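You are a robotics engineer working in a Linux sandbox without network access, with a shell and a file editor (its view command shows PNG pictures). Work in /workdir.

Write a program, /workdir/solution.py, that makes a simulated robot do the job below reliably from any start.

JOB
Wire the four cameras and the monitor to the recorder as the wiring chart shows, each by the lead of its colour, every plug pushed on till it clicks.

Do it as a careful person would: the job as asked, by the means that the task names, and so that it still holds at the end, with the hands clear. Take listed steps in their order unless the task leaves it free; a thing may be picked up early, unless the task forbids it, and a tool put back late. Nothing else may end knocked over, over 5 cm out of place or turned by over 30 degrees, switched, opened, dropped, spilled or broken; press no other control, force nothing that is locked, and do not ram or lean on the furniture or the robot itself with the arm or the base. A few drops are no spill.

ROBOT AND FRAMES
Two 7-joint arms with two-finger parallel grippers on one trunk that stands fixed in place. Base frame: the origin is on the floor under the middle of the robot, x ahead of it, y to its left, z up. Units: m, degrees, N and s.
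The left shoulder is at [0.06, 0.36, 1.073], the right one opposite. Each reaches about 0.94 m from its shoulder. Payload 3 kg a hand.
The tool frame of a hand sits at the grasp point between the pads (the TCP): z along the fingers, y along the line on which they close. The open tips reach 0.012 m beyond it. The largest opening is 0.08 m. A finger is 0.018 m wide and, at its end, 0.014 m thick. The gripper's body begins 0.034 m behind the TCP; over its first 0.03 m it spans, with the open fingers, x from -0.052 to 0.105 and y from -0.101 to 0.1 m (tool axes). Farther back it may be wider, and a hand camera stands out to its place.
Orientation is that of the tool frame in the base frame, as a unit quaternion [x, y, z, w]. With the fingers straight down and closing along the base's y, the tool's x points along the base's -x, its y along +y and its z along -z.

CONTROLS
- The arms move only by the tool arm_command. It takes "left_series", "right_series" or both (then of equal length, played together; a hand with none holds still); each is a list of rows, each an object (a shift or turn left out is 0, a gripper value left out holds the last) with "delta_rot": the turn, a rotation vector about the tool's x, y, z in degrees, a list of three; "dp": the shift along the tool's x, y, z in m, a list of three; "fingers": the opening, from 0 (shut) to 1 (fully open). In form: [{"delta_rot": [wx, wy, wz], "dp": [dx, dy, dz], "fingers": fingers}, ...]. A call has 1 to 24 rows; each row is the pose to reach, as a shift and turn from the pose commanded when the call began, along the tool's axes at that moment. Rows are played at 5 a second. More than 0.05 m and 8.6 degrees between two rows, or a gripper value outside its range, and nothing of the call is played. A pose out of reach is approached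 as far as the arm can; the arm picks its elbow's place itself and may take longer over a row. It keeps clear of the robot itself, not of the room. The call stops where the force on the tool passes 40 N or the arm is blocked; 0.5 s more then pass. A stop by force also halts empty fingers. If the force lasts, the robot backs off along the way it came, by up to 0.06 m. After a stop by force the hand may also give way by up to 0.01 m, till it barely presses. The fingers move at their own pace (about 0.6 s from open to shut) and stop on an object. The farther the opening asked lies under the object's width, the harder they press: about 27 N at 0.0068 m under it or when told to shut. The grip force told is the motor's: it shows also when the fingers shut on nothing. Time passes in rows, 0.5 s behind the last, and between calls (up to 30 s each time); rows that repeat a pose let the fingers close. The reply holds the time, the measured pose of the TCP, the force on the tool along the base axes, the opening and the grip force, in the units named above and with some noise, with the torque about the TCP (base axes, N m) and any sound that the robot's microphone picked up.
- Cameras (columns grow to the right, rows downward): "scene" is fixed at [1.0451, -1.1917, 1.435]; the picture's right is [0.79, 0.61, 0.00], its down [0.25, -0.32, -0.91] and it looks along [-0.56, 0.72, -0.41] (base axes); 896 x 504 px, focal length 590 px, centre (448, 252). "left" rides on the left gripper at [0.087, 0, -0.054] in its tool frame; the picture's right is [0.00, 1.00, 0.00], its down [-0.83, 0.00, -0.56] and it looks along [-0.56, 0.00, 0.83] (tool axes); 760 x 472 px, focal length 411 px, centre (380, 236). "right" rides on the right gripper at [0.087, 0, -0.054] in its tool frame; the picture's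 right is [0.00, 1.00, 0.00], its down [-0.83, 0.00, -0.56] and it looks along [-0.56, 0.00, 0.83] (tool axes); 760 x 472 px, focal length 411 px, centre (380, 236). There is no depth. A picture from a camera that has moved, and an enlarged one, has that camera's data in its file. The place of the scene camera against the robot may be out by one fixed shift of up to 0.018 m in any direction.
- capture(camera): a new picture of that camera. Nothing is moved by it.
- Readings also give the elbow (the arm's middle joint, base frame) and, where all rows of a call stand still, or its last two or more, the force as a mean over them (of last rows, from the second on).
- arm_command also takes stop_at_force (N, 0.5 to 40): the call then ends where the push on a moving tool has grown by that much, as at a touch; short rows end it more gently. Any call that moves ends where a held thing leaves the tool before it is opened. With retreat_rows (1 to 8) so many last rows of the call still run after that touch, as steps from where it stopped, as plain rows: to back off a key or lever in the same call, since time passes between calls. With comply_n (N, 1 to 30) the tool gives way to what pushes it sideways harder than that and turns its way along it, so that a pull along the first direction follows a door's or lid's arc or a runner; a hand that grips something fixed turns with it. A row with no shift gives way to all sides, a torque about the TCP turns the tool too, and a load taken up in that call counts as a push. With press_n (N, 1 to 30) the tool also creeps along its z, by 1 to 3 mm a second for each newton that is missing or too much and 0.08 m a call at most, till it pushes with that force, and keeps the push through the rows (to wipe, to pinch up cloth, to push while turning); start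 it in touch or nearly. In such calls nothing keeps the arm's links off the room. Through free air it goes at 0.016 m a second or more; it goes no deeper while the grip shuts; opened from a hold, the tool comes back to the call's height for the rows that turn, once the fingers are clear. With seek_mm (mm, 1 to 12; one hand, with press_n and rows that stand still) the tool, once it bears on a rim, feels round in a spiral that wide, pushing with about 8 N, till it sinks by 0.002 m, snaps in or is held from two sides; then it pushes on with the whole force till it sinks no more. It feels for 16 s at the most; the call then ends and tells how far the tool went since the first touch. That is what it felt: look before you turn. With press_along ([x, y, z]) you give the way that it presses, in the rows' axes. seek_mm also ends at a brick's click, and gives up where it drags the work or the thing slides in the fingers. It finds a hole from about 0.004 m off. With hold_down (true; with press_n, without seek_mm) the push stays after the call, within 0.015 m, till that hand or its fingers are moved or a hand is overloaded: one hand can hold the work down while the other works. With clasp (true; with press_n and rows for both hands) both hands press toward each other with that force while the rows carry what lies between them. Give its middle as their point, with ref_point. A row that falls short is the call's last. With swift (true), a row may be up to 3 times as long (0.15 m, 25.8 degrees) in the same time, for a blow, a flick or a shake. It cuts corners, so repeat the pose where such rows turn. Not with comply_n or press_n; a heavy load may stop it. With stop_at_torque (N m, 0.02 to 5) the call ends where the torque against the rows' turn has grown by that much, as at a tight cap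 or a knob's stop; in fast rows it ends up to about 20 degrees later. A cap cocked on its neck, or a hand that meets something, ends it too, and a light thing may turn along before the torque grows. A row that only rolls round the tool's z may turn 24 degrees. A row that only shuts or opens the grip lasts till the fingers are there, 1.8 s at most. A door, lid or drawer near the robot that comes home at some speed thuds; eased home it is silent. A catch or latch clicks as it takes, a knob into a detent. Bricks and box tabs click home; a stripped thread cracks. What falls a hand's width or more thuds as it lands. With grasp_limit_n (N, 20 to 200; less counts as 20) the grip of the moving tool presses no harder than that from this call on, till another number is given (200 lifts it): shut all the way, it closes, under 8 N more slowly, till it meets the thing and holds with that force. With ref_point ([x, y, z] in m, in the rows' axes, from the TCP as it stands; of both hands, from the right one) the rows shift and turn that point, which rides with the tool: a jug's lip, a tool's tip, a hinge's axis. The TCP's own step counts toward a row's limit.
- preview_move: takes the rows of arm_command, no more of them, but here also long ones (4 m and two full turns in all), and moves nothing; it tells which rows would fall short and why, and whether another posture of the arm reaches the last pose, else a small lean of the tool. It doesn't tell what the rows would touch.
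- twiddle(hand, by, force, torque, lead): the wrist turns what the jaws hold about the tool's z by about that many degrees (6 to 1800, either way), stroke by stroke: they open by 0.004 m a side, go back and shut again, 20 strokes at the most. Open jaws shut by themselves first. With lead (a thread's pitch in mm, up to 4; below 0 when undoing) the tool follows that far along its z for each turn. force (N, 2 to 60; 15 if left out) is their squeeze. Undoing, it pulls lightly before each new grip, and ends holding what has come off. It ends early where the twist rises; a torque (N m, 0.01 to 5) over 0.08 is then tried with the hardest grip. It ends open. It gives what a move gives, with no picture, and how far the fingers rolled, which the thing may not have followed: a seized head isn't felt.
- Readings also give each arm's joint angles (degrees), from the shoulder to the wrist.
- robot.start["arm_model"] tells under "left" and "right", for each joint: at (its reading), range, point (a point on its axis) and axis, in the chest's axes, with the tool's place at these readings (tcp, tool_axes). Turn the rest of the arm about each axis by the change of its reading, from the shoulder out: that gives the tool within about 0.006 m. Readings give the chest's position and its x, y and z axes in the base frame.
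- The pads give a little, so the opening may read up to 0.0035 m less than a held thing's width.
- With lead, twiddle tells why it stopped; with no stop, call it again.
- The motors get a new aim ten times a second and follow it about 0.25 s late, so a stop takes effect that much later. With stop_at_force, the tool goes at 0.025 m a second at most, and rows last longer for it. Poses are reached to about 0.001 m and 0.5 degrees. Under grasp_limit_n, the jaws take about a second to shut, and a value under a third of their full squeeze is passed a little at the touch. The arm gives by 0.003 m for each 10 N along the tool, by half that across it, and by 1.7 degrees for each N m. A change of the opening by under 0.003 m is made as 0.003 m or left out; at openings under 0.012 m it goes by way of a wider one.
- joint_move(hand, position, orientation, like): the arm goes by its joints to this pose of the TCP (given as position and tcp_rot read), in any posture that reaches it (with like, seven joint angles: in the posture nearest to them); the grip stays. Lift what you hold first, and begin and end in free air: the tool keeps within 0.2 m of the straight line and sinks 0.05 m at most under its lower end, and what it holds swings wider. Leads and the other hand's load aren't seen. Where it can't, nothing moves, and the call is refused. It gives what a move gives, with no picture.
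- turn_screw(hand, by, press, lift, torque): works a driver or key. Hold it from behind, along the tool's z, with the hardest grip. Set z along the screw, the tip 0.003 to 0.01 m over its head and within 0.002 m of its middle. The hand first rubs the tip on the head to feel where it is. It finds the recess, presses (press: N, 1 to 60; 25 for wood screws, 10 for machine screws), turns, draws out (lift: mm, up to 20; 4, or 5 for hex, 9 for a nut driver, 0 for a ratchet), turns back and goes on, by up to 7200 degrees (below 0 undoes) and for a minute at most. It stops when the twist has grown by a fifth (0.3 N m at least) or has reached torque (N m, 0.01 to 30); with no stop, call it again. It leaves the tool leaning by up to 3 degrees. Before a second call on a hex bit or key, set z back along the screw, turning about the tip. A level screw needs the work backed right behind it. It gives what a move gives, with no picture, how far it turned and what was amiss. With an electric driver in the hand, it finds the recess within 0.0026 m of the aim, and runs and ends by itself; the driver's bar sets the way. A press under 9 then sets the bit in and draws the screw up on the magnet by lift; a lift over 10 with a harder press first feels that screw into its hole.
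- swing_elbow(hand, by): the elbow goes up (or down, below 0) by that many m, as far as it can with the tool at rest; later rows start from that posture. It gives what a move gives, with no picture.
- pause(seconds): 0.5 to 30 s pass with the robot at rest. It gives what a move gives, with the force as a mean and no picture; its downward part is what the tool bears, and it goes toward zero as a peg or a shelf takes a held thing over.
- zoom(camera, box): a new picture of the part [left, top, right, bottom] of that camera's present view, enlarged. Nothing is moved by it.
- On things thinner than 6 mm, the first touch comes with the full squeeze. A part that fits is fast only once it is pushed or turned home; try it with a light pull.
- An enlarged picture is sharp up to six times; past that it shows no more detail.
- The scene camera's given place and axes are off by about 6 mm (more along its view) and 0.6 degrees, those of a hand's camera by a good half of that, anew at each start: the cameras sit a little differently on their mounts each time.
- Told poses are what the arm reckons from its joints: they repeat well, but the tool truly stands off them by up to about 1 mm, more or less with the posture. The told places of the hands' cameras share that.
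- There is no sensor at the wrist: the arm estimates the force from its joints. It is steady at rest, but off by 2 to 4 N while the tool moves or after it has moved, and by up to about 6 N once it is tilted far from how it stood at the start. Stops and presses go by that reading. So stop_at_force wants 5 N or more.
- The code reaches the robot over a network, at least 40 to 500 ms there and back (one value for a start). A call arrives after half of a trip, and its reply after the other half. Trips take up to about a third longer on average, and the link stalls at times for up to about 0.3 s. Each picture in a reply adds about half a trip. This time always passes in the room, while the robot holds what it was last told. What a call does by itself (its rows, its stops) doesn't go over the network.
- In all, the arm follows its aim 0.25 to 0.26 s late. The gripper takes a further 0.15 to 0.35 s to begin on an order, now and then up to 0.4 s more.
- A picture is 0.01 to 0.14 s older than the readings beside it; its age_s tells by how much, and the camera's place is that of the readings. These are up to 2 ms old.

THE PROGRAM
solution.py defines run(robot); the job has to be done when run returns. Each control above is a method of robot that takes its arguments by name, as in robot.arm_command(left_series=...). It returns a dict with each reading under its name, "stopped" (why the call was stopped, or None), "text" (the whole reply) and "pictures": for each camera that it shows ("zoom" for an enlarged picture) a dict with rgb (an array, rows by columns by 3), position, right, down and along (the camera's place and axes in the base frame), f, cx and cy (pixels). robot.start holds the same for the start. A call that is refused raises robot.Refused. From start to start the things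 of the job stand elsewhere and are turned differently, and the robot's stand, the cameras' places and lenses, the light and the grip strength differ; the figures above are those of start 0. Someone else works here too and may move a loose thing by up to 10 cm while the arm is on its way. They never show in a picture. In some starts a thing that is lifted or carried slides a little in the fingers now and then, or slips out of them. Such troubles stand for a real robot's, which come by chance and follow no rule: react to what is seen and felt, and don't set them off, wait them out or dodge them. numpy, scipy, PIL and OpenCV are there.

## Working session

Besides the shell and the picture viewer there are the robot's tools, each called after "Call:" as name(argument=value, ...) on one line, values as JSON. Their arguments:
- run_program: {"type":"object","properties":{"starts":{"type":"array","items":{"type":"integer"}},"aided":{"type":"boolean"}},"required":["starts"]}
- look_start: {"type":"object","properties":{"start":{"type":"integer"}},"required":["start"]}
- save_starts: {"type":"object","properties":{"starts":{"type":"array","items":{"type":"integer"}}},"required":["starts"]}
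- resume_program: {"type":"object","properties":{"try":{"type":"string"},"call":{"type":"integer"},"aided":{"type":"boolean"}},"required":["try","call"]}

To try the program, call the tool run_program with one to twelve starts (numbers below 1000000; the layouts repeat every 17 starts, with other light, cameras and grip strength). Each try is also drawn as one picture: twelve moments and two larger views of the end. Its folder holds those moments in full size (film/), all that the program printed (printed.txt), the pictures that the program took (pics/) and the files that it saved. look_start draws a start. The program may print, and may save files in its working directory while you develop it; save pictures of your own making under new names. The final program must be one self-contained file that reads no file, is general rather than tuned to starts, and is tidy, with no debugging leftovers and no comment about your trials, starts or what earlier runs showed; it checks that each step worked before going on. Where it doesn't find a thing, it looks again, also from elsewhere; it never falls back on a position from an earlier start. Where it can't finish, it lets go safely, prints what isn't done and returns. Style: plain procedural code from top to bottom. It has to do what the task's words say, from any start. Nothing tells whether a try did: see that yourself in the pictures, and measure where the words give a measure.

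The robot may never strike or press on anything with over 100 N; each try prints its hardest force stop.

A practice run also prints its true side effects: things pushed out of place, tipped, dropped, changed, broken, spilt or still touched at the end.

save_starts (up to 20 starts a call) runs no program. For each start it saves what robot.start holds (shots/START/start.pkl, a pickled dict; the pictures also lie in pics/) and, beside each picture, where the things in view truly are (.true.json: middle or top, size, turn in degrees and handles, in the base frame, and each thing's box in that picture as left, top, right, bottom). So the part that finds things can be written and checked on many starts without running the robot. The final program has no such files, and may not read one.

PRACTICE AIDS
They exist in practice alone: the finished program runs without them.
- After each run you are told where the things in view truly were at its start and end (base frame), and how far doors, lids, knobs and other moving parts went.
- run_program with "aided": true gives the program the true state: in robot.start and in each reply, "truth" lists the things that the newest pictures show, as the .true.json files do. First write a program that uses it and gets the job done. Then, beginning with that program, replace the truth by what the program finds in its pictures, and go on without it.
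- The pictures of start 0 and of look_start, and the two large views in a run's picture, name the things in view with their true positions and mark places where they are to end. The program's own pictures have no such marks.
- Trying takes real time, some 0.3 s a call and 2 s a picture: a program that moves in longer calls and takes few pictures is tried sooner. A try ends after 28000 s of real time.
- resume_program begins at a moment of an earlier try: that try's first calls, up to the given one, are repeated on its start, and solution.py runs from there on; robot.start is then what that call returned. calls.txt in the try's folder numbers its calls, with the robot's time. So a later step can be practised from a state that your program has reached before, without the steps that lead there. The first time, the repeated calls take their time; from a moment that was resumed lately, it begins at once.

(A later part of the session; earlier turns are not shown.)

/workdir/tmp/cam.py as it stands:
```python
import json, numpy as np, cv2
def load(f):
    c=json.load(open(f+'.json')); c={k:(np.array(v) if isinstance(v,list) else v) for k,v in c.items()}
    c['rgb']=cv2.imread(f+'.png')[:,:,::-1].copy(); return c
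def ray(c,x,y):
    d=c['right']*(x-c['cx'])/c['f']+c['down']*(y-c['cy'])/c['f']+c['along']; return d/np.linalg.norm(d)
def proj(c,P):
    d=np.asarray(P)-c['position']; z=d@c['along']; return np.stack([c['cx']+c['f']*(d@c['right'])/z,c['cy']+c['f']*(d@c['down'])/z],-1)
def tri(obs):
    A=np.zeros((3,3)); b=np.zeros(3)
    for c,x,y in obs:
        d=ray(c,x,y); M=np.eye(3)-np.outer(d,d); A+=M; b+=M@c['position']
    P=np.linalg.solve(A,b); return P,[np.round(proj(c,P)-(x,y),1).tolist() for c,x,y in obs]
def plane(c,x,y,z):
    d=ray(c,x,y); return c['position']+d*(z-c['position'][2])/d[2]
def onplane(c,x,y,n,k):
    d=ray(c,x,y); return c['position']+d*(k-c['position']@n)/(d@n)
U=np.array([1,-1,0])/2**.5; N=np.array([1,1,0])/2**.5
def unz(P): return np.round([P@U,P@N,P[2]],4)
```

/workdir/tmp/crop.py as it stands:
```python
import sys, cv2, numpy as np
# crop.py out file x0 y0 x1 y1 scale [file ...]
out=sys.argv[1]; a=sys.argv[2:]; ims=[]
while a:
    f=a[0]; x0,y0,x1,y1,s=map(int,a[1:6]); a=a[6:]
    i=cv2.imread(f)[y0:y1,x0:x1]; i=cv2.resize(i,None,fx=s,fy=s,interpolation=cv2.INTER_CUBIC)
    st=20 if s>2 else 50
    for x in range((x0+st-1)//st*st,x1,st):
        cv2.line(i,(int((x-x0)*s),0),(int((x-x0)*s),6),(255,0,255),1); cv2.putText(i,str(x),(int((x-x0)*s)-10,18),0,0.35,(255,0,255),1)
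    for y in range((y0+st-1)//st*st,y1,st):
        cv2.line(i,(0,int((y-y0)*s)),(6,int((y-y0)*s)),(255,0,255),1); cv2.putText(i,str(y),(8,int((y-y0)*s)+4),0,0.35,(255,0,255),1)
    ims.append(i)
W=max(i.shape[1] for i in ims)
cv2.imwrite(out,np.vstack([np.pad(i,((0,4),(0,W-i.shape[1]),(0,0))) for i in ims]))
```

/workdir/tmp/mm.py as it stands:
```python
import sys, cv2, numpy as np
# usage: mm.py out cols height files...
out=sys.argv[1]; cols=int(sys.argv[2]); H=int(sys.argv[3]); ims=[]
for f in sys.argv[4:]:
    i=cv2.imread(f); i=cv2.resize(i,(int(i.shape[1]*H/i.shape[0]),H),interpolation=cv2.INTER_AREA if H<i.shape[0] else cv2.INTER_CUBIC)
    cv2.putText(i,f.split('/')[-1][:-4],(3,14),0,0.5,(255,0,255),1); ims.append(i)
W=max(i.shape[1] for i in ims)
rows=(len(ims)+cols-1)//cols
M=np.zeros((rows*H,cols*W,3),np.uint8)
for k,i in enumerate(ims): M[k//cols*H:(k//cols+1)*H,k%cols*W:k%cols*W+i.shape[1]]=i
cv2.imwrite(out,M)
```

```bash
cd /workdir; R=runs/003_start0; cut -c1-260 $R/printed.txt | head -24; ls $R/pics/*.png | wc -l; python3 tmp/mm.py tmp/a.png 3 400 $(ls $R/pics/*.png | tail -n +13)
```

```text
 t=2.8 left unz=[0.0361 0.531  1.0497] err=[ 1.  -0.1 -0.3] [0. 0. 0.] F=[0.7, -2.1, -0.8] T=[0.25, 0.19, 0.26] w=0.0799 g=0.1 q=[4.8, -36.4, -3.0, 156.2, -2.1, 60.2, 3.4] stop=None
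 t=5.9 right unz=[0.4506 0.4599 0.8295] err=[ 0.3 -0.5 -0.5] [0.03 0.07 0.02] F=[-2.6, -0.3, 1.7] T=[0.02, -0.2, 0.12] w=0.0799 g=0.0 q=[18.8, 38.7, 12.8, 109.1, -8.8, 13.8, -9.3] stop=None
 t=7.7 right unz=[0.5203 0.4298 0.8504] err=[ 0.  -0.4  0.4] [ 0.1  -0.03 -0.09] F=[-1.9, 0.0, 0.8] T=[-0.06, -0.32, 0.13] w=0.0799 g=0.0 q=[8.0, 35.7, 17.3, 111.6, -6.9, 15.6, -18.0] stop=None
 t=9.9 right unz=[0.5008 0.4605 0.8302] err=[ 0.9 -0.2  0.2] [0.06 0.15 0.09] F=[-1.9, -1.0, 1.7] T=[0.06, -0.12, 0.01] w=0.0799 g=0.0 q=[-1.9, 46.0, 30.7, 100.9, -10.9, 26.5, -47.4] stop=None
 t=12.7 right unz=[0.4207 0.4601 0.8301] err=[ 0.5 -0.4  0.1] [-0.13 -0.1  -0.33] F=[-1.1, -0.5, 2.4] T=[0.05, -0.17, 0.16] w=0.0799 g=0.1 q=[44.4, 37.5, -10.1, 110.0, -6.8, 14.4, 29.0] stop=None
 t=14.9 right unz=[0.4606 0.4698 0.8501] err=[ 0.3 -0.6  0.1] [-0.11 -0.04  0.03] F=[-1.8, 0.8, 1.5] T=[-0.09, -0.28, 0.09] w=0.0799 g=0.1 q=[26.4, 42.2, 6.2, 89.8, -5.7, 48.3, -10.3] stop=None
 t=17.1 right unz=[0.4608 0.4593 0.8501] err=[ 0.1 -1.   0.1] [-0.1  -0.07 -0.03] F=[-1.8, 1.3, 1.8] T=[-0.15, -0.09, 0.07] w=0.0799 g=0.0 q=[12.1, 38.6, 19.2, 116.2, -0.7, -6.3, -20.5] stop=None
 t=19.1 right unz=[0.4609 0.4605 0.8498] err=[ 1.  -0.3 -0.2] [-0.07 -0.05  0.1 ] F=[-0.8, -0.1, 0.7] T=[-0.15, -0.04, 0.03] w=0.0799 g=0.0 q=[-8.4, 46.9, 39.9, 103.2, 5.2, 28.7, -25.9] stop=None
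 t=21.7 right unz=[0.461  0.4605 0.8499] err=[ 1.1 -0.3 -0.1] [-0.16  0.08 -0.01] F=[-2.7, 0.6, 1.9] T=[0.12, -0.24, 0.16] w=0.0799 g=0.1 q=[50.1, 37.6, -20.8, 109.4, -36.4, 12.5, 20.7] stop=None
 t=24.2 right unz=[0.6803 0.4595 0.8297] err=[-0.1 -0.5 -0.3] [-0.11 -0.07  0.17] F=[-2.3, -0.2, 2.2] T=[-0.11, -0.3, 0.03] w=0.0799 g=0.0 q=[-7.5, 53.9, 25.9, 86.9, -12.5, 22.7, -29.6] stop=None
 t=27.6 right unz=[0.6201 0.3304 0.8305] err=[0.3 0.3 0.5] [-0.02 -0.2  -0.03] F=[0.9, -0.3, 1.3] T=[0.15, -0.09, 0.08] w=0.0299 g=0.1 q=[47.1, 36.7, -31.0, 116.0, -1.5, 23.5, 69.0] stop=None
 t=29.4 right unz=[0.7843 0.2837 0.8081] err=[0.2 0.  0.1] [-0.01 -0.06  0.21] F=[-2.0, -0.5, 2.1] T=[0.2, -0.21, 0.13] w=0.0299 g=0.0 q=[24.6, 45.4, -24.1, 102.7, 2.3, 22.4, 51.7] stop=None
 t=31.2 right unz=[0.7817 0.2831 0.7627] err=[ 0.  -0.7 -0.3] [-0.01 -0.06  0.21] F=[0.1, 0.8, 1.2] T=[0.17, 0.08, 0.09] w=0.0299 g=0.1 q=[23.7, 50.7, -22.8, 101.0, 3.1, 18.8, 52.6] stop=None
touch t=34.8 right unz=[0.7814 0.2831 0.7546] err=[-0.2 -0.4  6.6] [-0.01 -0.06  0.21] F=[-0.2, 0.6, 3.1] T=[0.07, -0.04, 0.13] w=0.0299 g=0.4 q=[23.5, 51.8, -22.6, 100.5, 3.3, 18.3, 52.7] stop=stopped in row 13 (right hand): the force on the tool changed by a
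     ["stopped in row 13 (right hand): the force on the tool changed by as much as was asked; the commanded pose now lies on the row's line, as far along as the tool got"]
pause t=36.1 right unz=[0.7814 0.2832 0.7546] err=[0.1 0.  0. ] [0. 0. 0.] F=[0.3, 0.3, 2.8] T=[0.09, -0.04, 0.14] w=0.0299 g=0.1 q=[23.5, 51.8, -22.6, 100.5, 3.3, 18.3, 52.7] stop=None
 t=37.4 right unz=[0.7814 0.2832 0.7555] err=[ 0.   0.  -0.1] [0. 0. 0.] F=[0.0, 0.4, 1.7] T=[0.13, -0.17, 0.09] w=0.0299 g=0.1 q=[23.5, 51.7, -22.6, 100.5, 3.3, 18.3, 52.7] stop=None
grip t=39.3 right unz=[0.7814 0.2832 0.7554] err=[ 0.   0.  -0.2] [0. 0. 0.] F=[0.1, 0.1, 1.7] T=[0.14, -0.16, 0.09] w=0.0162 g=27.0 q=[23.5, 51.7, -22.6, 100.5, 3.3, 18.3, 52.7] stop=None
tcp height 0.7556
 t=41.2 right unz=[0.7816 0.2829 0.8051] err=[-0.1 -0.3 -0.5] [-0.1   0.04 -0.02] F=[0.9, -0.8, 0.5] T=[0.2, 0.07, 0.01] w=0.0162 g=27.1 q=[25.0, 45.5, -24.3, 103.2, 2.3, 21.9, 52.0] stop=None
 t=45.2 right unz=[0.5865 0.4798 0.8189] err=[ 2.  -0.8 -0.1] [-0.06  0.17 -0.35] F=[-2.1, -1.3, 1.6] T=[0.07, -0.17, -0.02] w=0.0162 g=26.9 q=[5.0, 49.8, 18.8, 91.4, -11.6, 23.3, -19.4] stop=None
 t=47.4 right unz=[0.5862 0.494  0.7862] err=[ 1.9 -0.5 -0.4] [ 0.01  0.35 -0.47] F=[-2.1, -0.6, 2.4] T=[0.03, -0.18, 0.14] w=0.0162 g=27.0 q=[7.0, 55.6, 17.6, 85.8, -12.0, 22.9, -19.2] stop=None
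seek t=54.2 right unz=[0.5853 0.5146 0.7835] err=[15.8 14.7 -3.1] [-1.35  1.4  -0.23] F=[-4.3, -2.3, 0.7] T=[0.02, -0.32, 0.11] w=0.0162 g=27.5 q=[9.6, 59.2, 16.6, 77.9, -12.1, 28.3, -18.6] stop=stopped in row 3 (right hand): it sank and bears again, or is hel
     ['the right tool went since the first touch: [0.0071, 0.0077, -0.0025]', 'heard: snap', 'stopped in row 3 (right hand): it sank and bears again, or is held from two sides; the commanded pose is now the measured one']
32
```

View /workdir/tmp/a.png

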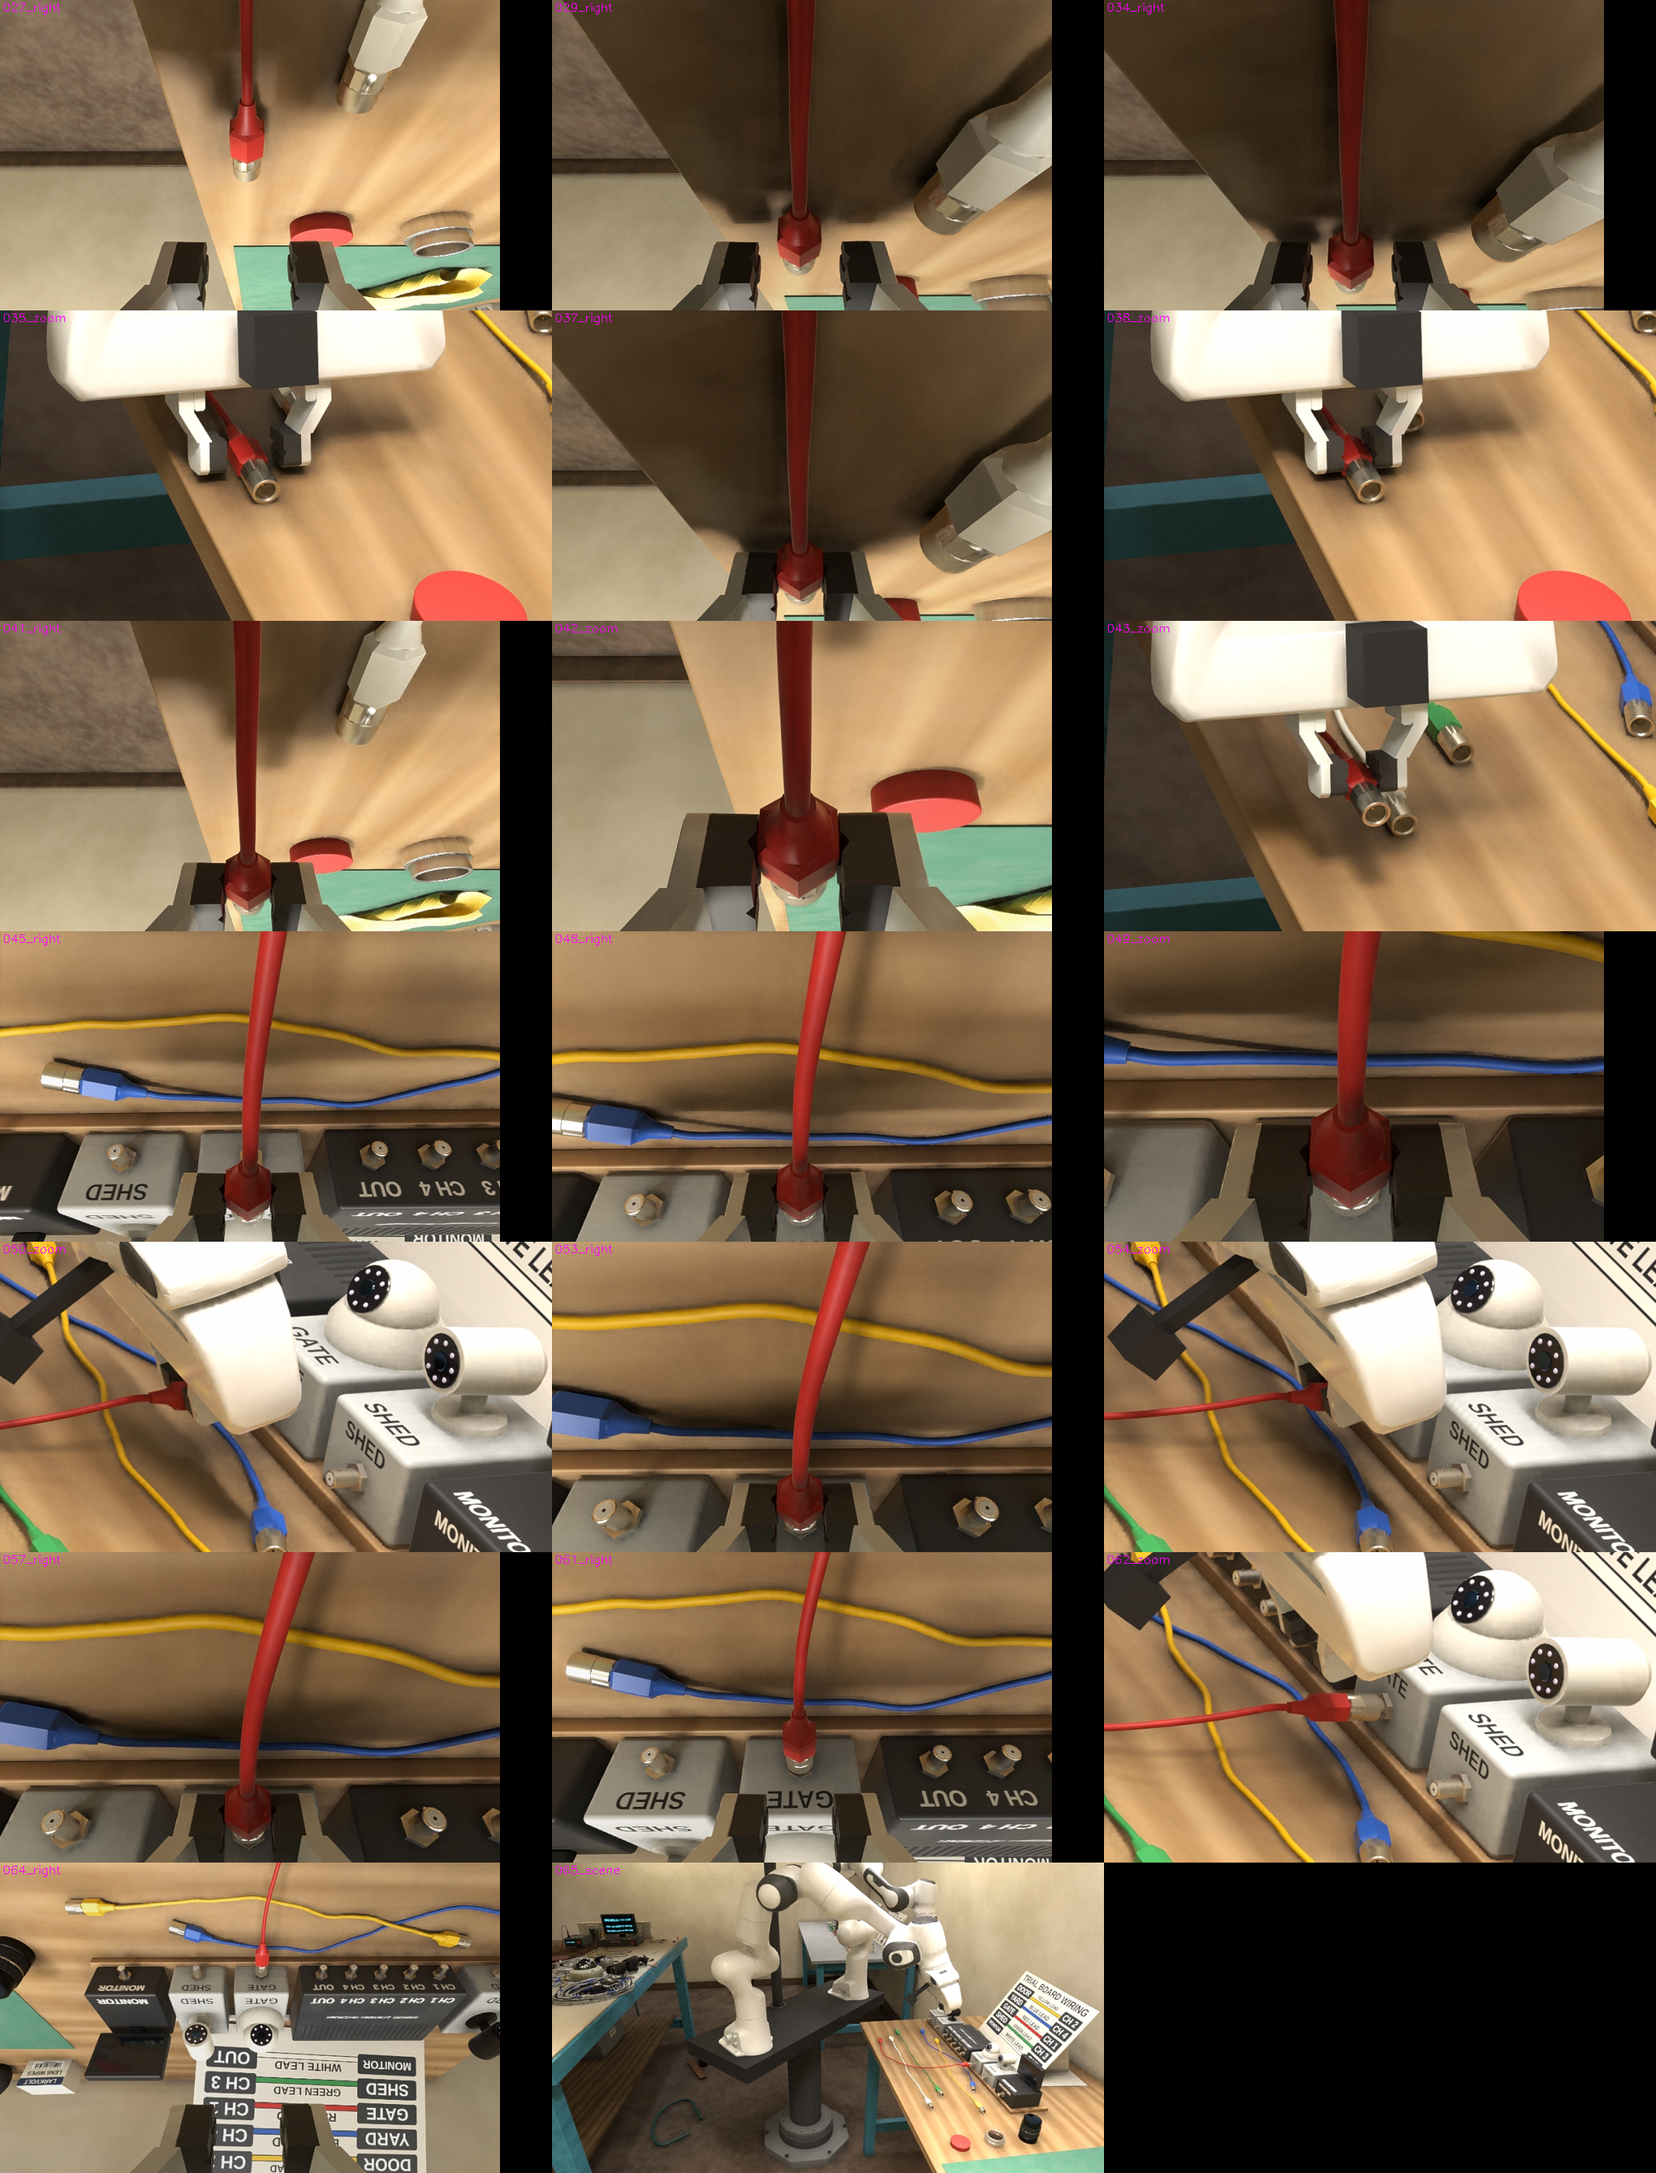

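```bash
cd /workdir; R=runs/003_start0; ls $R/film; python3 tmp/crop.py tmp/a.png $R/pics/065_scene.png 480 230 840 480 4 $R/pics/062_zoom.png 0 100 896 400 2
```

```text
00_0s.png
01_6s.png
02_13s.png
03_19s.png
04_24s.png
05_29s.png
06_41s.png
07_47s.png
08_54s.png
09_59s.png
10_64s.png
11_64s.png
```

View /workdir/tmp/a.png

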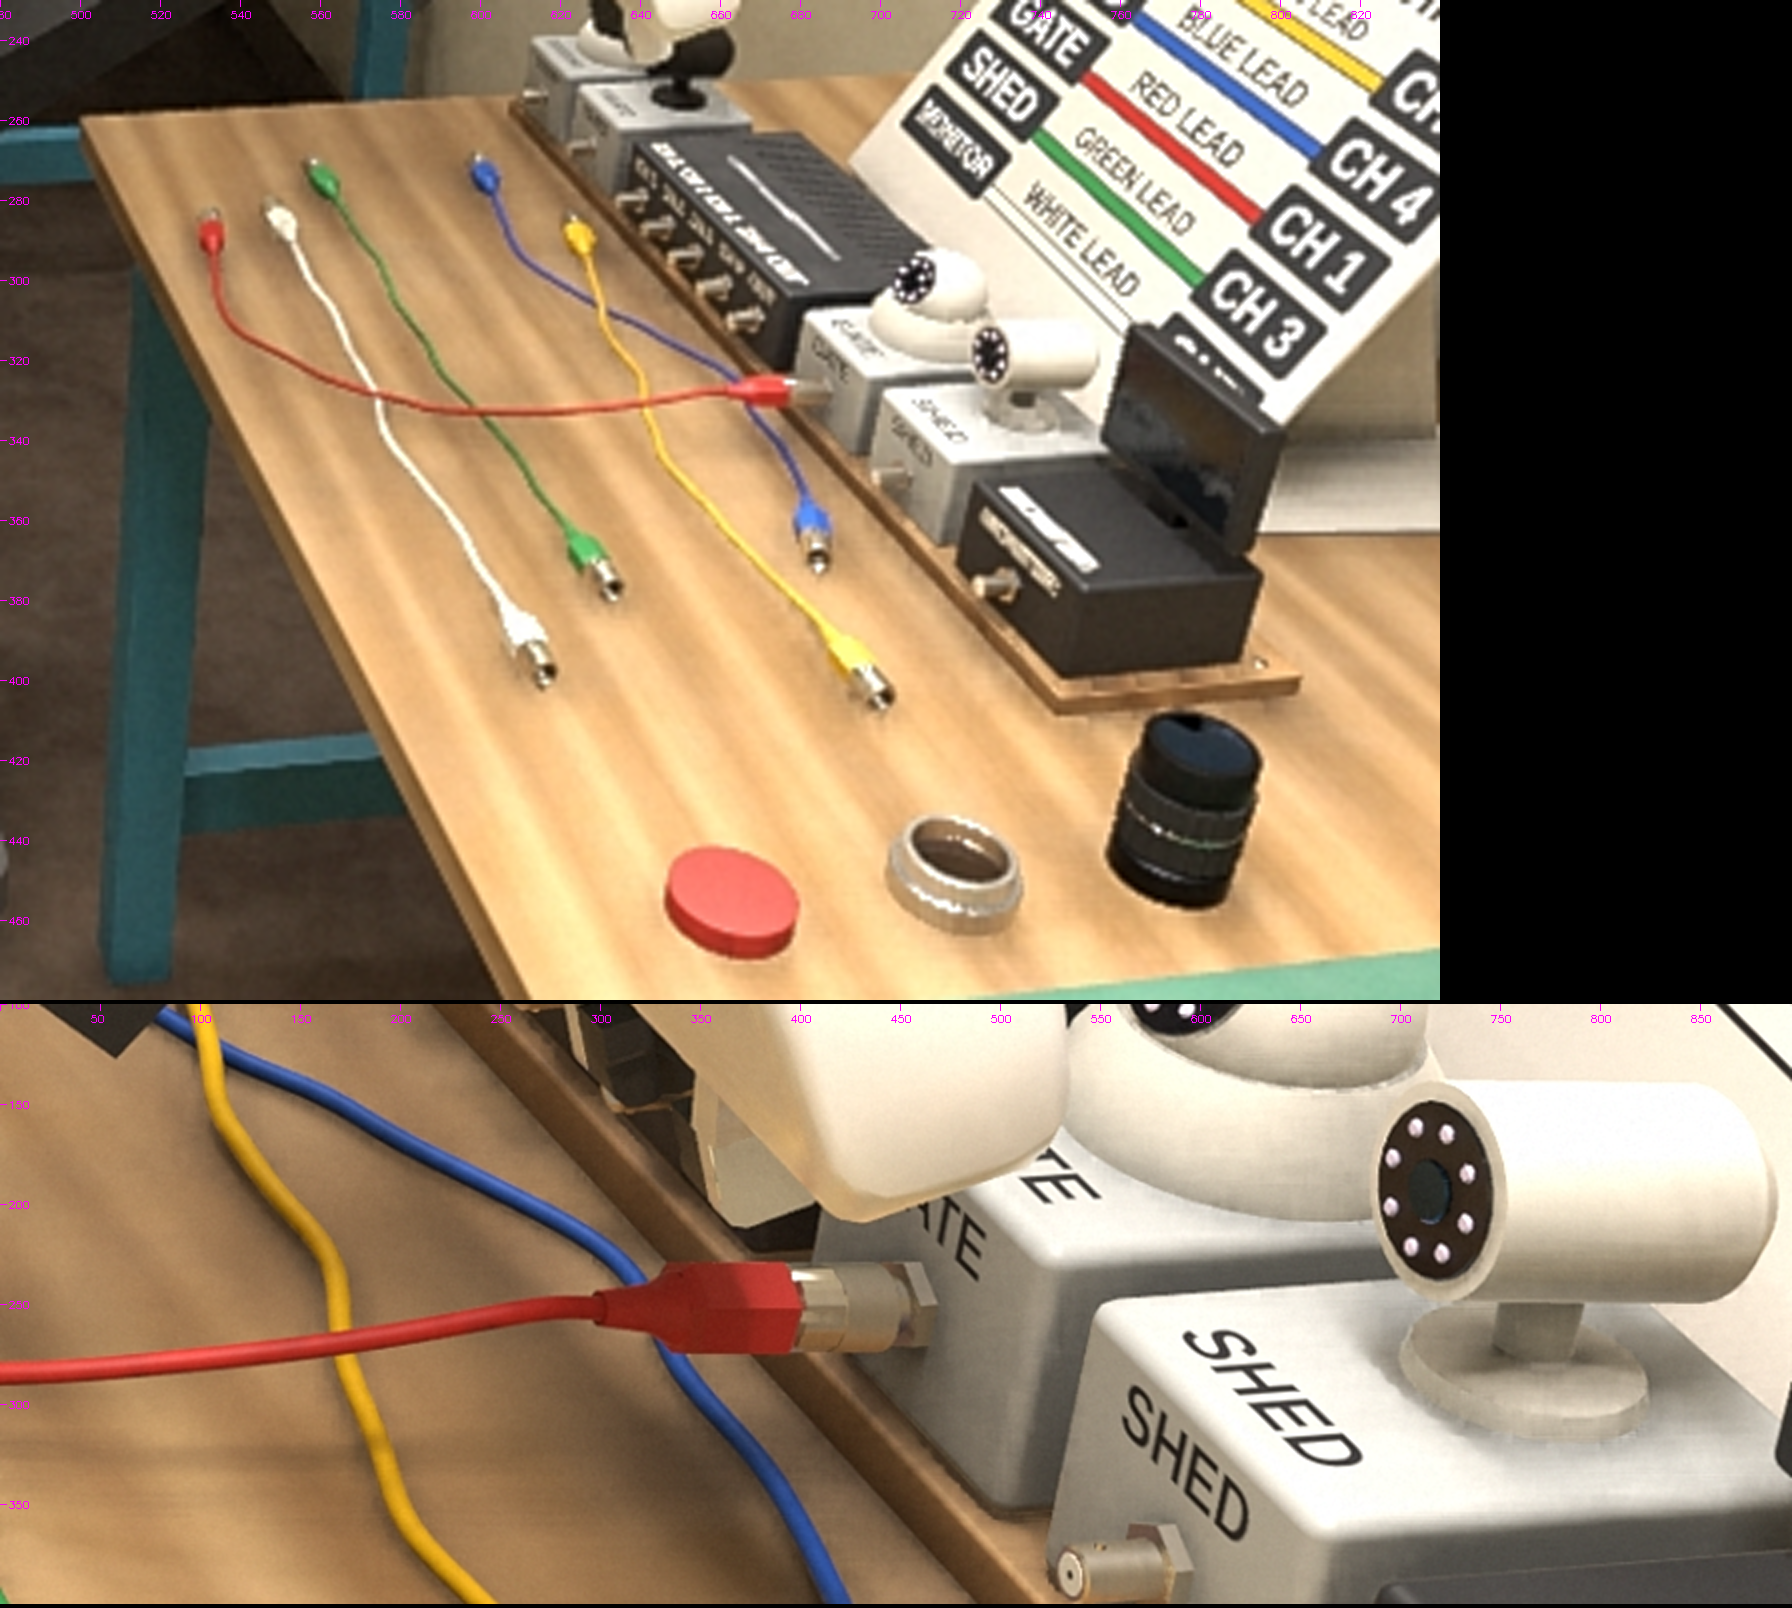

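```bash
cd /workdir; cat > tmp/t3.py <<'E'
import sys,pickle; sys.path.insert(0,'tmp')
from cam import *
from scipy.spatial.transform import Rotation as Rot
L=pickle.load(open('runs/003_start0/log.pkl','rb'))
ims=[]
for e in L:
    if e['cam']!='right': continue
    c=e['pic']; p=np.array(e['r']['right_position']); R=Rot.from_quat(e['r']['right_tcp_rot']).as_matrix()
    print(e['tag'],(R.T@(c['position']-p)).round(4),(R.T@c['right']).round(4),(R.T@c['along']).round(4),c['rgb'].shape,c['f'],c['cx'],c['cy'])
    if e['tag']=='cal':
        uu,zz=np.meshgrid(np.arange(0.28,0.8,0.0003),np.arange(0.80,0.755,-0.0003))
        q=proj(c,uu[...,None]*U+0.531*N+zz[...,None]*np.array([0,0,1])).astype(np.float32)-.5
        ims.append(cv2.remap(c['rgb'],q[...,0],q[...,1],cv2.INTER_LINEAR))
cv2.imwrite('tmp/a.png',np.vstack(ims)[:,:,::-1])
print([t for t in L[-3]['truth'] if 'red' in t['name']] if isinstance(L[-3]['truth'],list) else L[-3]['truth'])
E
python3 tmp/t3.py
```

```text
cal [ 0.0865  0.001  -0.0532] [7.0e-04 1.0e+00 1.2e-03] [-5.638e-01 -7.000e-04  8.259e-01] (472, 760, 3) 410.6 380.0 236.0
cal [ 0.0863  0.0005 -0.0529] [1.7e-03 1.0e+00 4.0e-04] [-5.623e-01  6.000e-04  8.268e-01] (472, 760, 3) 410.6 380.0 236.0
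cal [ 0.0862  0.0006 -0.0532] [ 3.e-04  1.e+00 -6.e-04] [-5.622e-01  7.000e-04  8.270e-01] (472, 760, 3) 410.6 380.0 236.0
cal [ 0.0868  0.0008 -0.0534] [ 2.6e-03  1.0e+00 -5.0e-04] [-0.5629  0.0019  0.8266] (472, 760, 3) 410.6 380.0 236.0
cal [ 0.0862  0.0006 -0.0533] [ 1.1e-03  1.0e+00 -5.0e-04] [-0.5612  0.0011  0.8277] (472, 760, 3) 410.6 380.0 236.0
cal [ 0.086   0.0005 -0.0532] [-3.0e-04  1.0e+00 -2.1e-03] [-0.5619  0.0015  0.8272] (472, 760, 3) 410.6 380.0 236.0
cal [ 0.0866  0.0009 -0.0529] [ 0.0011  1.     -0.001 ] [-0.5624  0.0014  0.8269] (472, 760, 3) 410.6 380.0 236.0
cal [ 0.0865  0.0008 -0.0535] [ 1.300e-03  9.999e-01 -2.000e-04] [-0.5632  0.0009  0.8263] (472, 760, 3) 410.6 380.0 236.0
cal [ 0.0862  0.0007 -0.0531] [ 0.      1.     -0.0015] [-0.5623  0.0013  0.827 ] (472, 760, 3) 410.6 380.0 236.0
above [ 0.087  -0.0005 -0.0533] [7.e-04 1.e+00 8.e-04] [-5.629e-01 -3.000e-04  8.265e-01] (472, 760, 3) 410.6 380.0 236.0
near [ 0.0872  0.0003 -0.0538] [8.e-04 1.e+00 7.e-04] [-5.630e-01 -1.000e-04  8.264e-01] (472, 760, 3) 410.6 380.0 236.0
down [ 0.0873  0.0003 -0.0535] [1.e-03 1.e+00 4.e-04] [-5.633e-01  3.000e-04  8.262e-01] (472, 760, 3) 410.6 380.0 236.0
gripped [ 0.0873  0.0003 -0.0535] [1.e-03 1.e+00 5.e-04] [-5.634e-01  2.000e-04  8.263e-01] (472, 760, 3) 410.6 380.0 236.0
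lifted [ 0.087   0.0007 -0.0537] [ 5.e-04  1.e+00 -9.e-04] [-0.5625  0.0012  0.8269] (472, 760, 3) 410.6 380.0 236.0
liftedz [ 0.087   0.0009 -0.0536] [ 4.0e-04  1.0e+00 -1.2e-03] [-0.5626  0.0014  0.8268] (472, 760, 3) 717.7 380.0 62.9
carried [ 0.0865  0.0011 -0.0531] [-6.000e-04  9.999e-01 -2.500e-03] [-0.5624  0.0018  0.8268] (472, 760, 3) 410.6 380.0 236.0
pre [ 0.0866  0.0005 -0.0534] [2.1e-03 1.0e+00 5.0e-04] [-0.5632  0.0009  0.8264] (472, 760, 3) 410.6 380.0 236.0
prez [ 0.0865  0.0005 -0.0534] [2.1e-03 1.0e+00 5.0e-04] [-0.5632  0.0009  0.8264] (472, 760, 3) 717.7 380.0 62.9
in [ 0.0864  0.0005 -0.0534] [ 7.0000e-04  1.0001e+00 -3.0000e-04] [-5.614e-01  7.000e-04  8.275e-01] (472, 760, 3) 410.6 380.0 236.0
pulled [ 0.0865  0.0005 -0.0534] [ 1.e-04  1.e+00 -2.e-04] [-5.615e-01  3.000e-04  8.275e-01] (472, 760, 3) 410.6 380.0 236.0
rel [ 0.0862  0.0009 -0.0532] [ 5.e-04  1.e+00 -3.e-04] [-5.617e-01  4.000e-04  8.273e-01] (472, 760, 3) 410.6 380.0 236.0
 [ 0.0861  0.0008 -0.0532] [ 1.7e-03  1.0e+00 -1.0e-04] [-0.5631  0.001   0.8264] (472, 760, 3) 410.6 380.0 236.0
[{'name': 'red patch lead', 'centre': [0.598, -0.106, 0.753], 'corners': [[0.478, -0.093, 0.742], [0.748, -0.079, 0.777], [0.761, -0.066, 0.777], [0.445, -0.046, 0.748]], 'top_z': 0.778}, {'name': 'red patch plug', 'centre': [0.432, -0.025, 0.748], 'size': [0.015, 0.017, 0.05], 'yaw': 32.0, 'tilt': 90, 'foot_top_z': [0.74, 0.755]}, {'name': 'red patch plug', 'centre': [0.779, -0.048, 0.776], 'size': [0.015, 0.017, 0.05], 'yaw': 51.0, 'tilt': 86, 'foot_top_z': [0.766, 0.785]}]
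```

View /workdir/tmp/a.png

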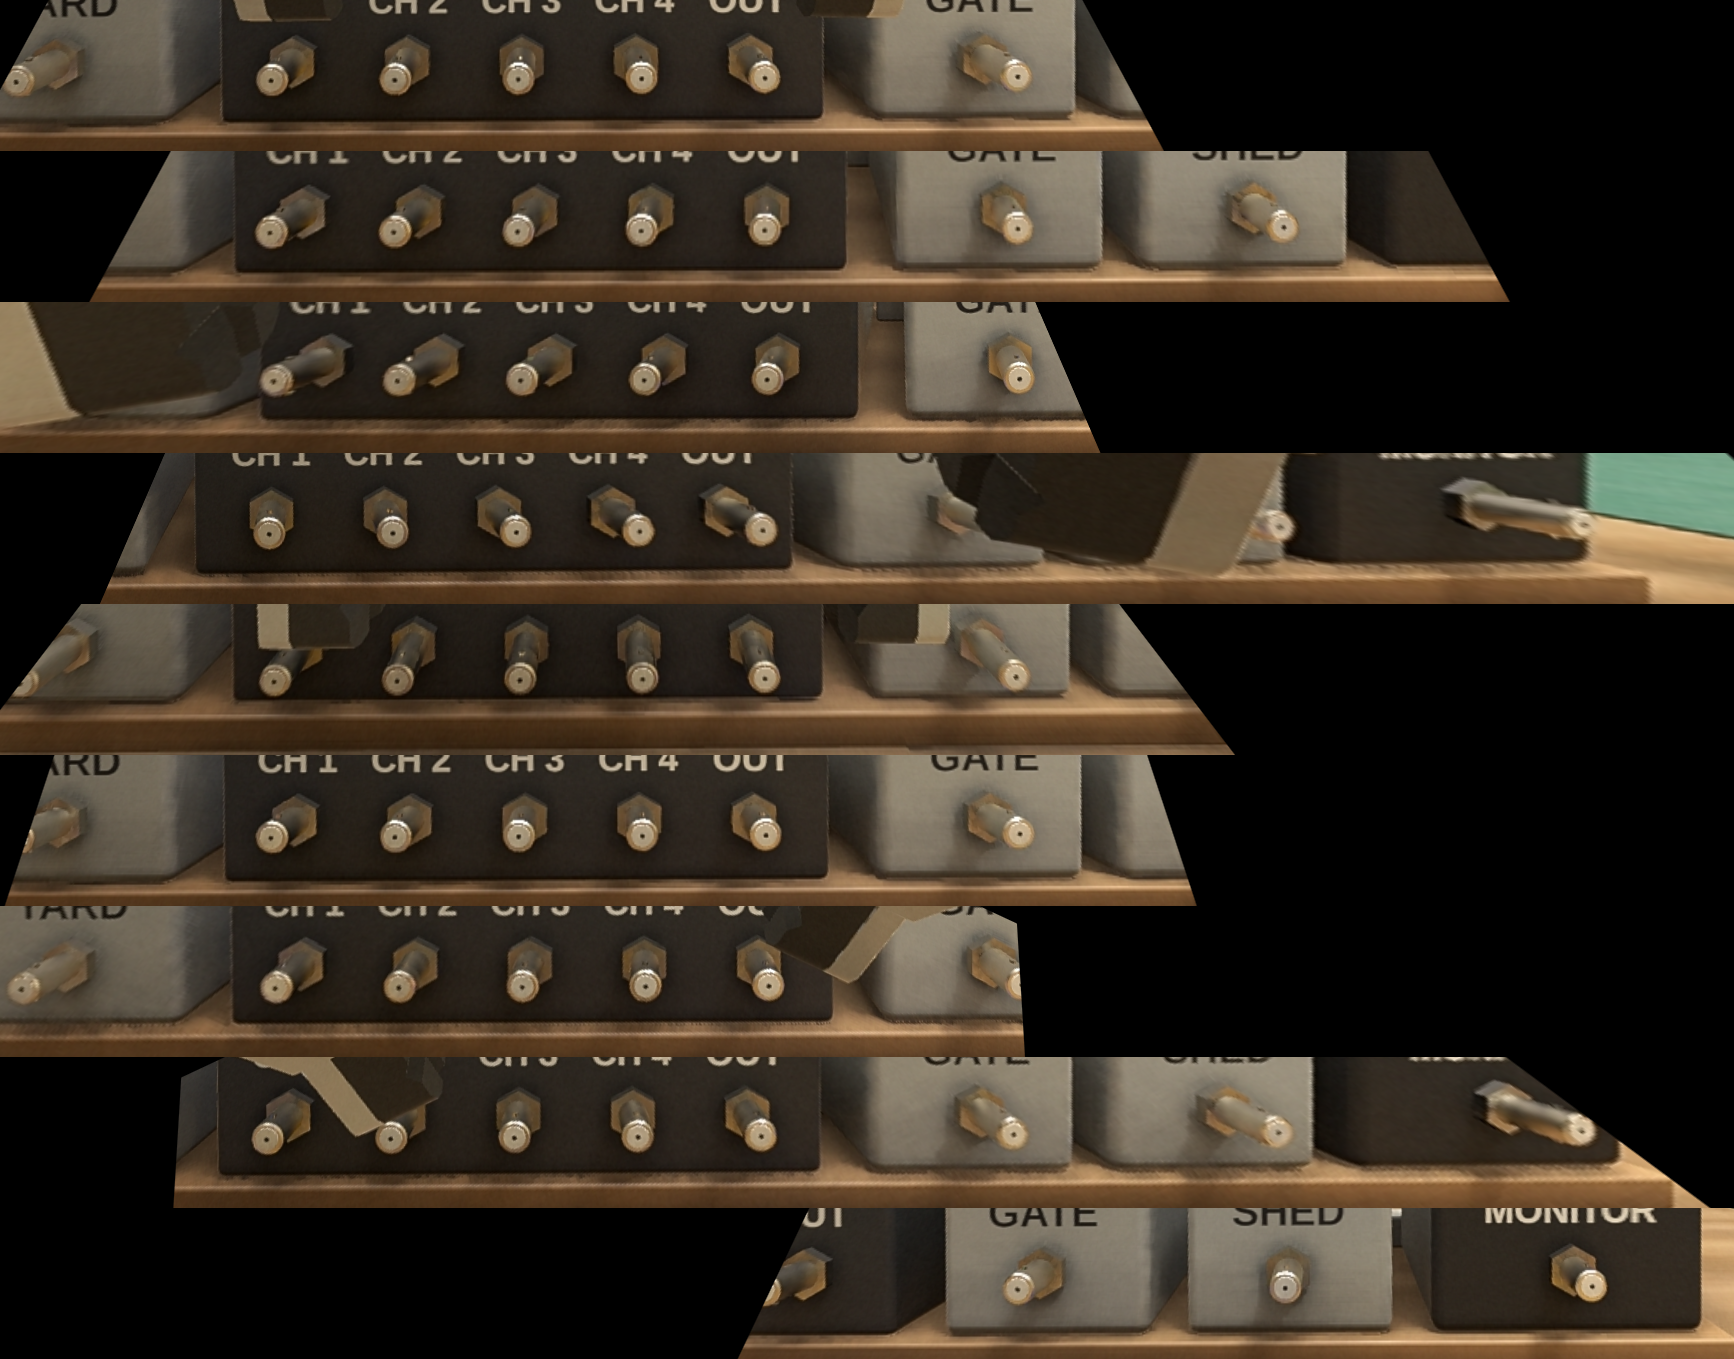

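```bash
cd /workdir; cat > tmp/t4.py <<'E'
import sys,pickle; sys.path.insert(0,'tmp')
from cam import *
from scipy.spatial.transform import Rotation as Rot
from scipy.optimize import least_squares
L=pickle.load(open('runs/003_start0/log.pkl','rb'))
SU=np.array([-0.230,-0.150,-0.074,-0.037,0,0.037,0.074,0.150,0.230,0.322])
Z=np.array([0,0,1.]); res=0.0002
r=np.hypot(*np.mgrid[-16:17,-16:17])*res
T=cv2.GaussianBlur((r>0.0008).astype(np.float32),(0,0),1.5); M=(r<0.0030).astype(np.float32)
obs=[]
for k,e in enumerate(L):
    if e['cam']!='right' or e['tag'] not in('cal','pre','carried','in','rel'): continue
    c=e['pic']; p=np.array(e['r']['right_position']); R=Rot.from_quat(e['r']['right_tcp_rot']).as_matrix()
    g=c['rgb'].astype(np.float32).mean(2)
    for i,u in enumerate(SU):
        a=np.arange(-35,36)*res
        P=(0.4355+u+a[None,:,None])*U+0.531*N+(0.7765+a[:,None,None])*Z
        q=proj(c,P).astype(np.float32)-.5
        if q.min()<0 or q[...,0].max()>759 or q[...,1].max()>471: continue
        w=cv2.remap(g,q[...,0],q[...,1],cv2.INTER_CUBIC)
        s=cv2.matchTemplate(w,T,cv2.TM_CCOEFF_NORMED,mask=M); s=np.nan_to_num(s)
        y,x=np.unravel_index(s.argmax(),s.shape)
        if s.max()<0.7 or min(x,y)<1 or max(x,y)>s.shape[0]-2: continue
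        dx=0.5*(s[y,x-1]-s[y,x+1])/(s[y,x-1]-2*s[y,x]+s[y,x+1]); dy=0.5*(s[y-1,x]-s[y+1,x])/(s[y-1,x]-2*s[y,x]+s[y+1,x])
        Pp=(0.4355+u+(x+dx+16-35)*res)*U+0.531*N+(0.7765+(y+dy+16-35)*res)*Z
        obs.append((k,i,proj(c,Pp),c,p,R,s.max()))
print(len(obs),np.round([o[-1] for o in obs],2))
R0=np.array([[0,1,0],[-0.8269,0,-0.5624],[-0.5624,0,0.8269]]).T
for mode in ['told','tcp']:
  for freef in [0,1]:
    def f(x):
        out=[]
        for k,i,px,c,p,R,_ in obs:
            if mode=='told': Rc=np.stack([c['right'],c['down'],c['along']],1); pc=c['position']
            else: Rc=R@R0; pc=p+R@np.array([0.0868,0,-0.0535])
            pc=pc+Rc@x[:3]; Rc=Rc@Rot.from_rotvec(x[3:6]).as_matrix()
            u=SU[i]+x[11+i]
            P=(x[6]+u*np.cos(x[9]))*U+(x[7]+u*np.sin(x[9]))*N+x[8]*Z
            d=Rc.T@(P-pc); out+=list((np.array([c['cx'],c['cy']])+c['f']*(1+freef*x[10])*d[:2]/d[2]-px))
        return np.r_[out,x[10],x[11:]*300]
    x=np.zeros(21); x[6:9]=0.435,0.531,0.776
    s=least_squares(f,x,loss='soft_l1',f_scale=0.7)
    print(mode,freef,'mount',(s.x[:3]*1000).round(1),np.degrees(s.x[3:6]).round(2),'board',s.x[6:9].round(4),np.degrees(s.x[9]).round(2),'f',s.x[10].round(4),'rms',np.sqrt((s.fun**2).mean()).round(2),(s.x[11:]*1000).round(1))
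    e=s.fun[:2*len(obs)].reshape(-1,2); ks=np.array([o[0] for o in obs])
    print('   ',[(int(k),e[ks==k].mean(0).round(1).tolist()) for k in np.unique(ks)])
for s in range(17):
    d=pickle.load(open(f'shots/{s}/start.pkl','rb'))
    print(s,[(Rot.from_quat(d[h+'_tcp_rot']).as_matrix().T@(d['pictures'][h]['position']-d[h+'_position'])).round(4).tolist() for h in('left','right')],d['pictures']['left']['along'],d['pictures']['right']['f'],d['pictures']['scene']['f'])
E
python3 tmp/t4.py
```

```text
66 [0.92 0.91 0.92 0.9  0.91 0.91 0.91 0.92 0.94 0.9  0.93 0.9  0.91 0.82
 0.96 0.9  0.92 0.9  0.9  0.9  0.9  0.9  0.89 0.93 0.93 0.9  0.83 0.92
 0.89 0.93 0.91 0.92 0.92 0.91 0.89 0.9  0.9  0.9  0.9  0.87 0.93 0.92
 0.94 0.91 0.92 0.92 0.91 0.9  0.89 0.91 0.93 0.91 0.91 0.92 0.9  0.92
 0.88 0.89 0.92 0.91 0.9  0.88 0.89 0.92 0.89 0.92]
told 0 mount [ 0.8 -0.7  2.5] [ 0.23 -0.03  0.3 ] board [0.4349 0.532  0.7737] -0.01 f -0.0 rms 0.33 [ 0.4  0.   0.  -0.  -0.1 -0.1 -0.1 -0.1 -0.1 -0. ]
    [(0, [-0.1, -0.1]), (1, [-0.1, 0.1]), (2, [0.1, -0.1]), (3, [-0.1, -0.3]), (4, [1.0, 0.1]), (5, [-0.2, -0.2]), (6, [-0.0, 0.2]), (7, [-0.2, 0.2]), (8, [0.1, -0.1]), (18, [-1.0, 0.0]), (19, [1.0, -0.0]), (22, [0.4, -0.1]), (25, [-0.3, 0.5])]
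told 1 mount [ 0.8 -0.7  2.6] [ 0.24 -0.03  0.3 ] board [0.4349 0.532  0.7737] -0.01 f -0.0003 rms 0.33 [ 0.3  0.   0.  -0.  -0.  -0.1 -0.1 -0.1 -0.1 -0. ]
    [(0, [-0.1, -0.1]), (1, [-0.1, 0.1]), (2, [0.1, -0.1]), (3, [-0.1, -0.3]), (4, [1.0, 0.0]), (5, [-0.2, -0.2]), (6, [-0.0, 0.2]), (7, [-0.2, 0.2]), (8, [0.1, -0.1]), (18, [-1.0, 0.0]), (19, [1.0, 0.0]), (22, [0.4, -0.1]), (25, [-0.3, 0.4])]
tcp 0 mount [ 0.8 -0.9  3. ] [0.24 0.05 0.25] board [0.4357 0.5317 0.7734] 0.01 f -0.0 rms 0.38 [ 0.7  0.4  0.1 -0.  -0.1 -0.1 -0.2 -0.3 -0.3 -0.1]
    [(0, [-0.4, 0.2]), (1, [-0.8, -0.2]), (2, [-0.0, -0.2]), (3, [0.3, -0.0]), (4, [0.6, -0.3]), (5, [-0.4, 0.2]), (6, [0.1, -0.0]), (7, [0.3, 0.2]), (8, [0.2, -0.1]), (18, [0.1, -0.2]), (19, [0.7, 0.6]), (22, [-0.5, -0.2]), (25, [-0.1, 0.5])]
tcp 1 mount [ 1.1 -1.   2.2] [ 0.17 -0.02  0.26] board [0.4358 0.5318 0.7734] 0.01 f 0.0056 rms 0.35 [ 1.7  0.7  0.  -0.1 -0.2 -0.3 -0.4 -0.4 -0.4 -0.2]
    [(0, [-0.4, 0.2]), (1, [-0.6, -0.2]), (2, [0.0, -0.2]), (3, [0.2, 0.0]), (4, [0.6, -0.2]), (5, [-0.4, 0.1]), (6, [0.1, -0.1]), (7, [0.2, 0.1]), (8, [0.2, -0.0]), (18, [0.2, -0.1]), (19, [0.7, 0.5]), (22, [-0.5, -0.3]), (25, [-0.1, 0.6])]
0 [[0.087, 0.0004, -0.053], [0.0867, 0.0005, -0.0533]] [ 5.622e-01  8.000e-04 -8.270e-01] 410.6 589.9
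1 [[0.0866, -0.0004, -0.0526], [0.0871, -0.0009, -0.0534]] [ 5.632e-01 -8.000e-04 -8.263e-01] 410.6 523.1
2 [[0.0863, 0.0, -0.0528], [0.0863, -0.0008, -0.0534]] [ 5.636e-01  1.000e-04 -8.261e-01] 410.6 572.9
3 [[0.0829, 0.0003, -0.0478], [0.0863, 0.0003, -0.0532]] [ 5.619e-01 -7.000e-04 -8.272e-01] 410.6 644.4
4 [[0.0865, 0.0002, -0.0529], [0.0859, -0.0003, -0.0533]] [ 5.625e-01 -7.000e-04 -8.268e-01] 410.6 516.4
5 [[0.0873, 0.0005, -0.053], [0.0867, 0.0004, -0.0535]] [ 5.630e-01 -5.000e-04 -8.265e-01] 410.6 553.5
6 [[0.0865, 0.0002, -0.0528], [0.0859, 0.0001, -0.0535]] [ 0.5623 -0.0012 -0.8269] 410.6 556.7
7 [[0.0864, 0.0004, -0.0525], [0.086, 0.0004, -0.0534]] [ 5.623e-01  3.000e-04 -8.269e-01] 410.6 469.9
8 [[0.0863, -0.0009, -0.0526], [0.0865, -0.0008, -0.0533]] [ 5.630e-01 -8.000e-04 -8.265e-01] 410.6 588.2
9 [[0.0864, 0.0003, -0.0523], [0.0838, 0.0001, -0.051]] [ 0.5625 -0.0011 -0.8268] 410.6 568.6
10 [[0.0865, 0.0005, -0.0526], [0.086, 0.0005, -0.0534]] [ 5.640e-01  2.000e-04 -8.258e-01] 410.6 502.3
11 [[0.0863, 0.0003, -0.0526], [0.0857, 0.0002, -0.0534]] [ 5.619e-01 -4.000e-04 -8.272e-01] 410.6 492.4
12 [[0.0871, -0.0003, -0.0526], [0.0875, 0.0001, -0.0529]] [ 0.5636  0.0012 -0.8261] 410.6 553.8
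13 [[0.0862, 0.0003, -0.0525], [0.0856, -0.0, -0.0533]] [ 5.631e-01  7.000e-04 -8.264e-01] 410.6 553.0
14 [[0.0864, -0.0006, -0.053], [0.0869, -0.0005, -0.0535]] [ 0.564  -0.0033 -0.8258] 410.6 550.5
15 [[0.0868, -0.0003, -0.0525], [0.0873, 0.0001, -0.0532]] [ 5.618e-01 -4.000e-04 -8.273e-01] 410.6 576.3
16 [[0.0867, -0.0004, -0.0527], [0.0871, -0.0006, -0.0536]] [ 0.5624 -0.0011 -0.8268] 410.6 666.6
```

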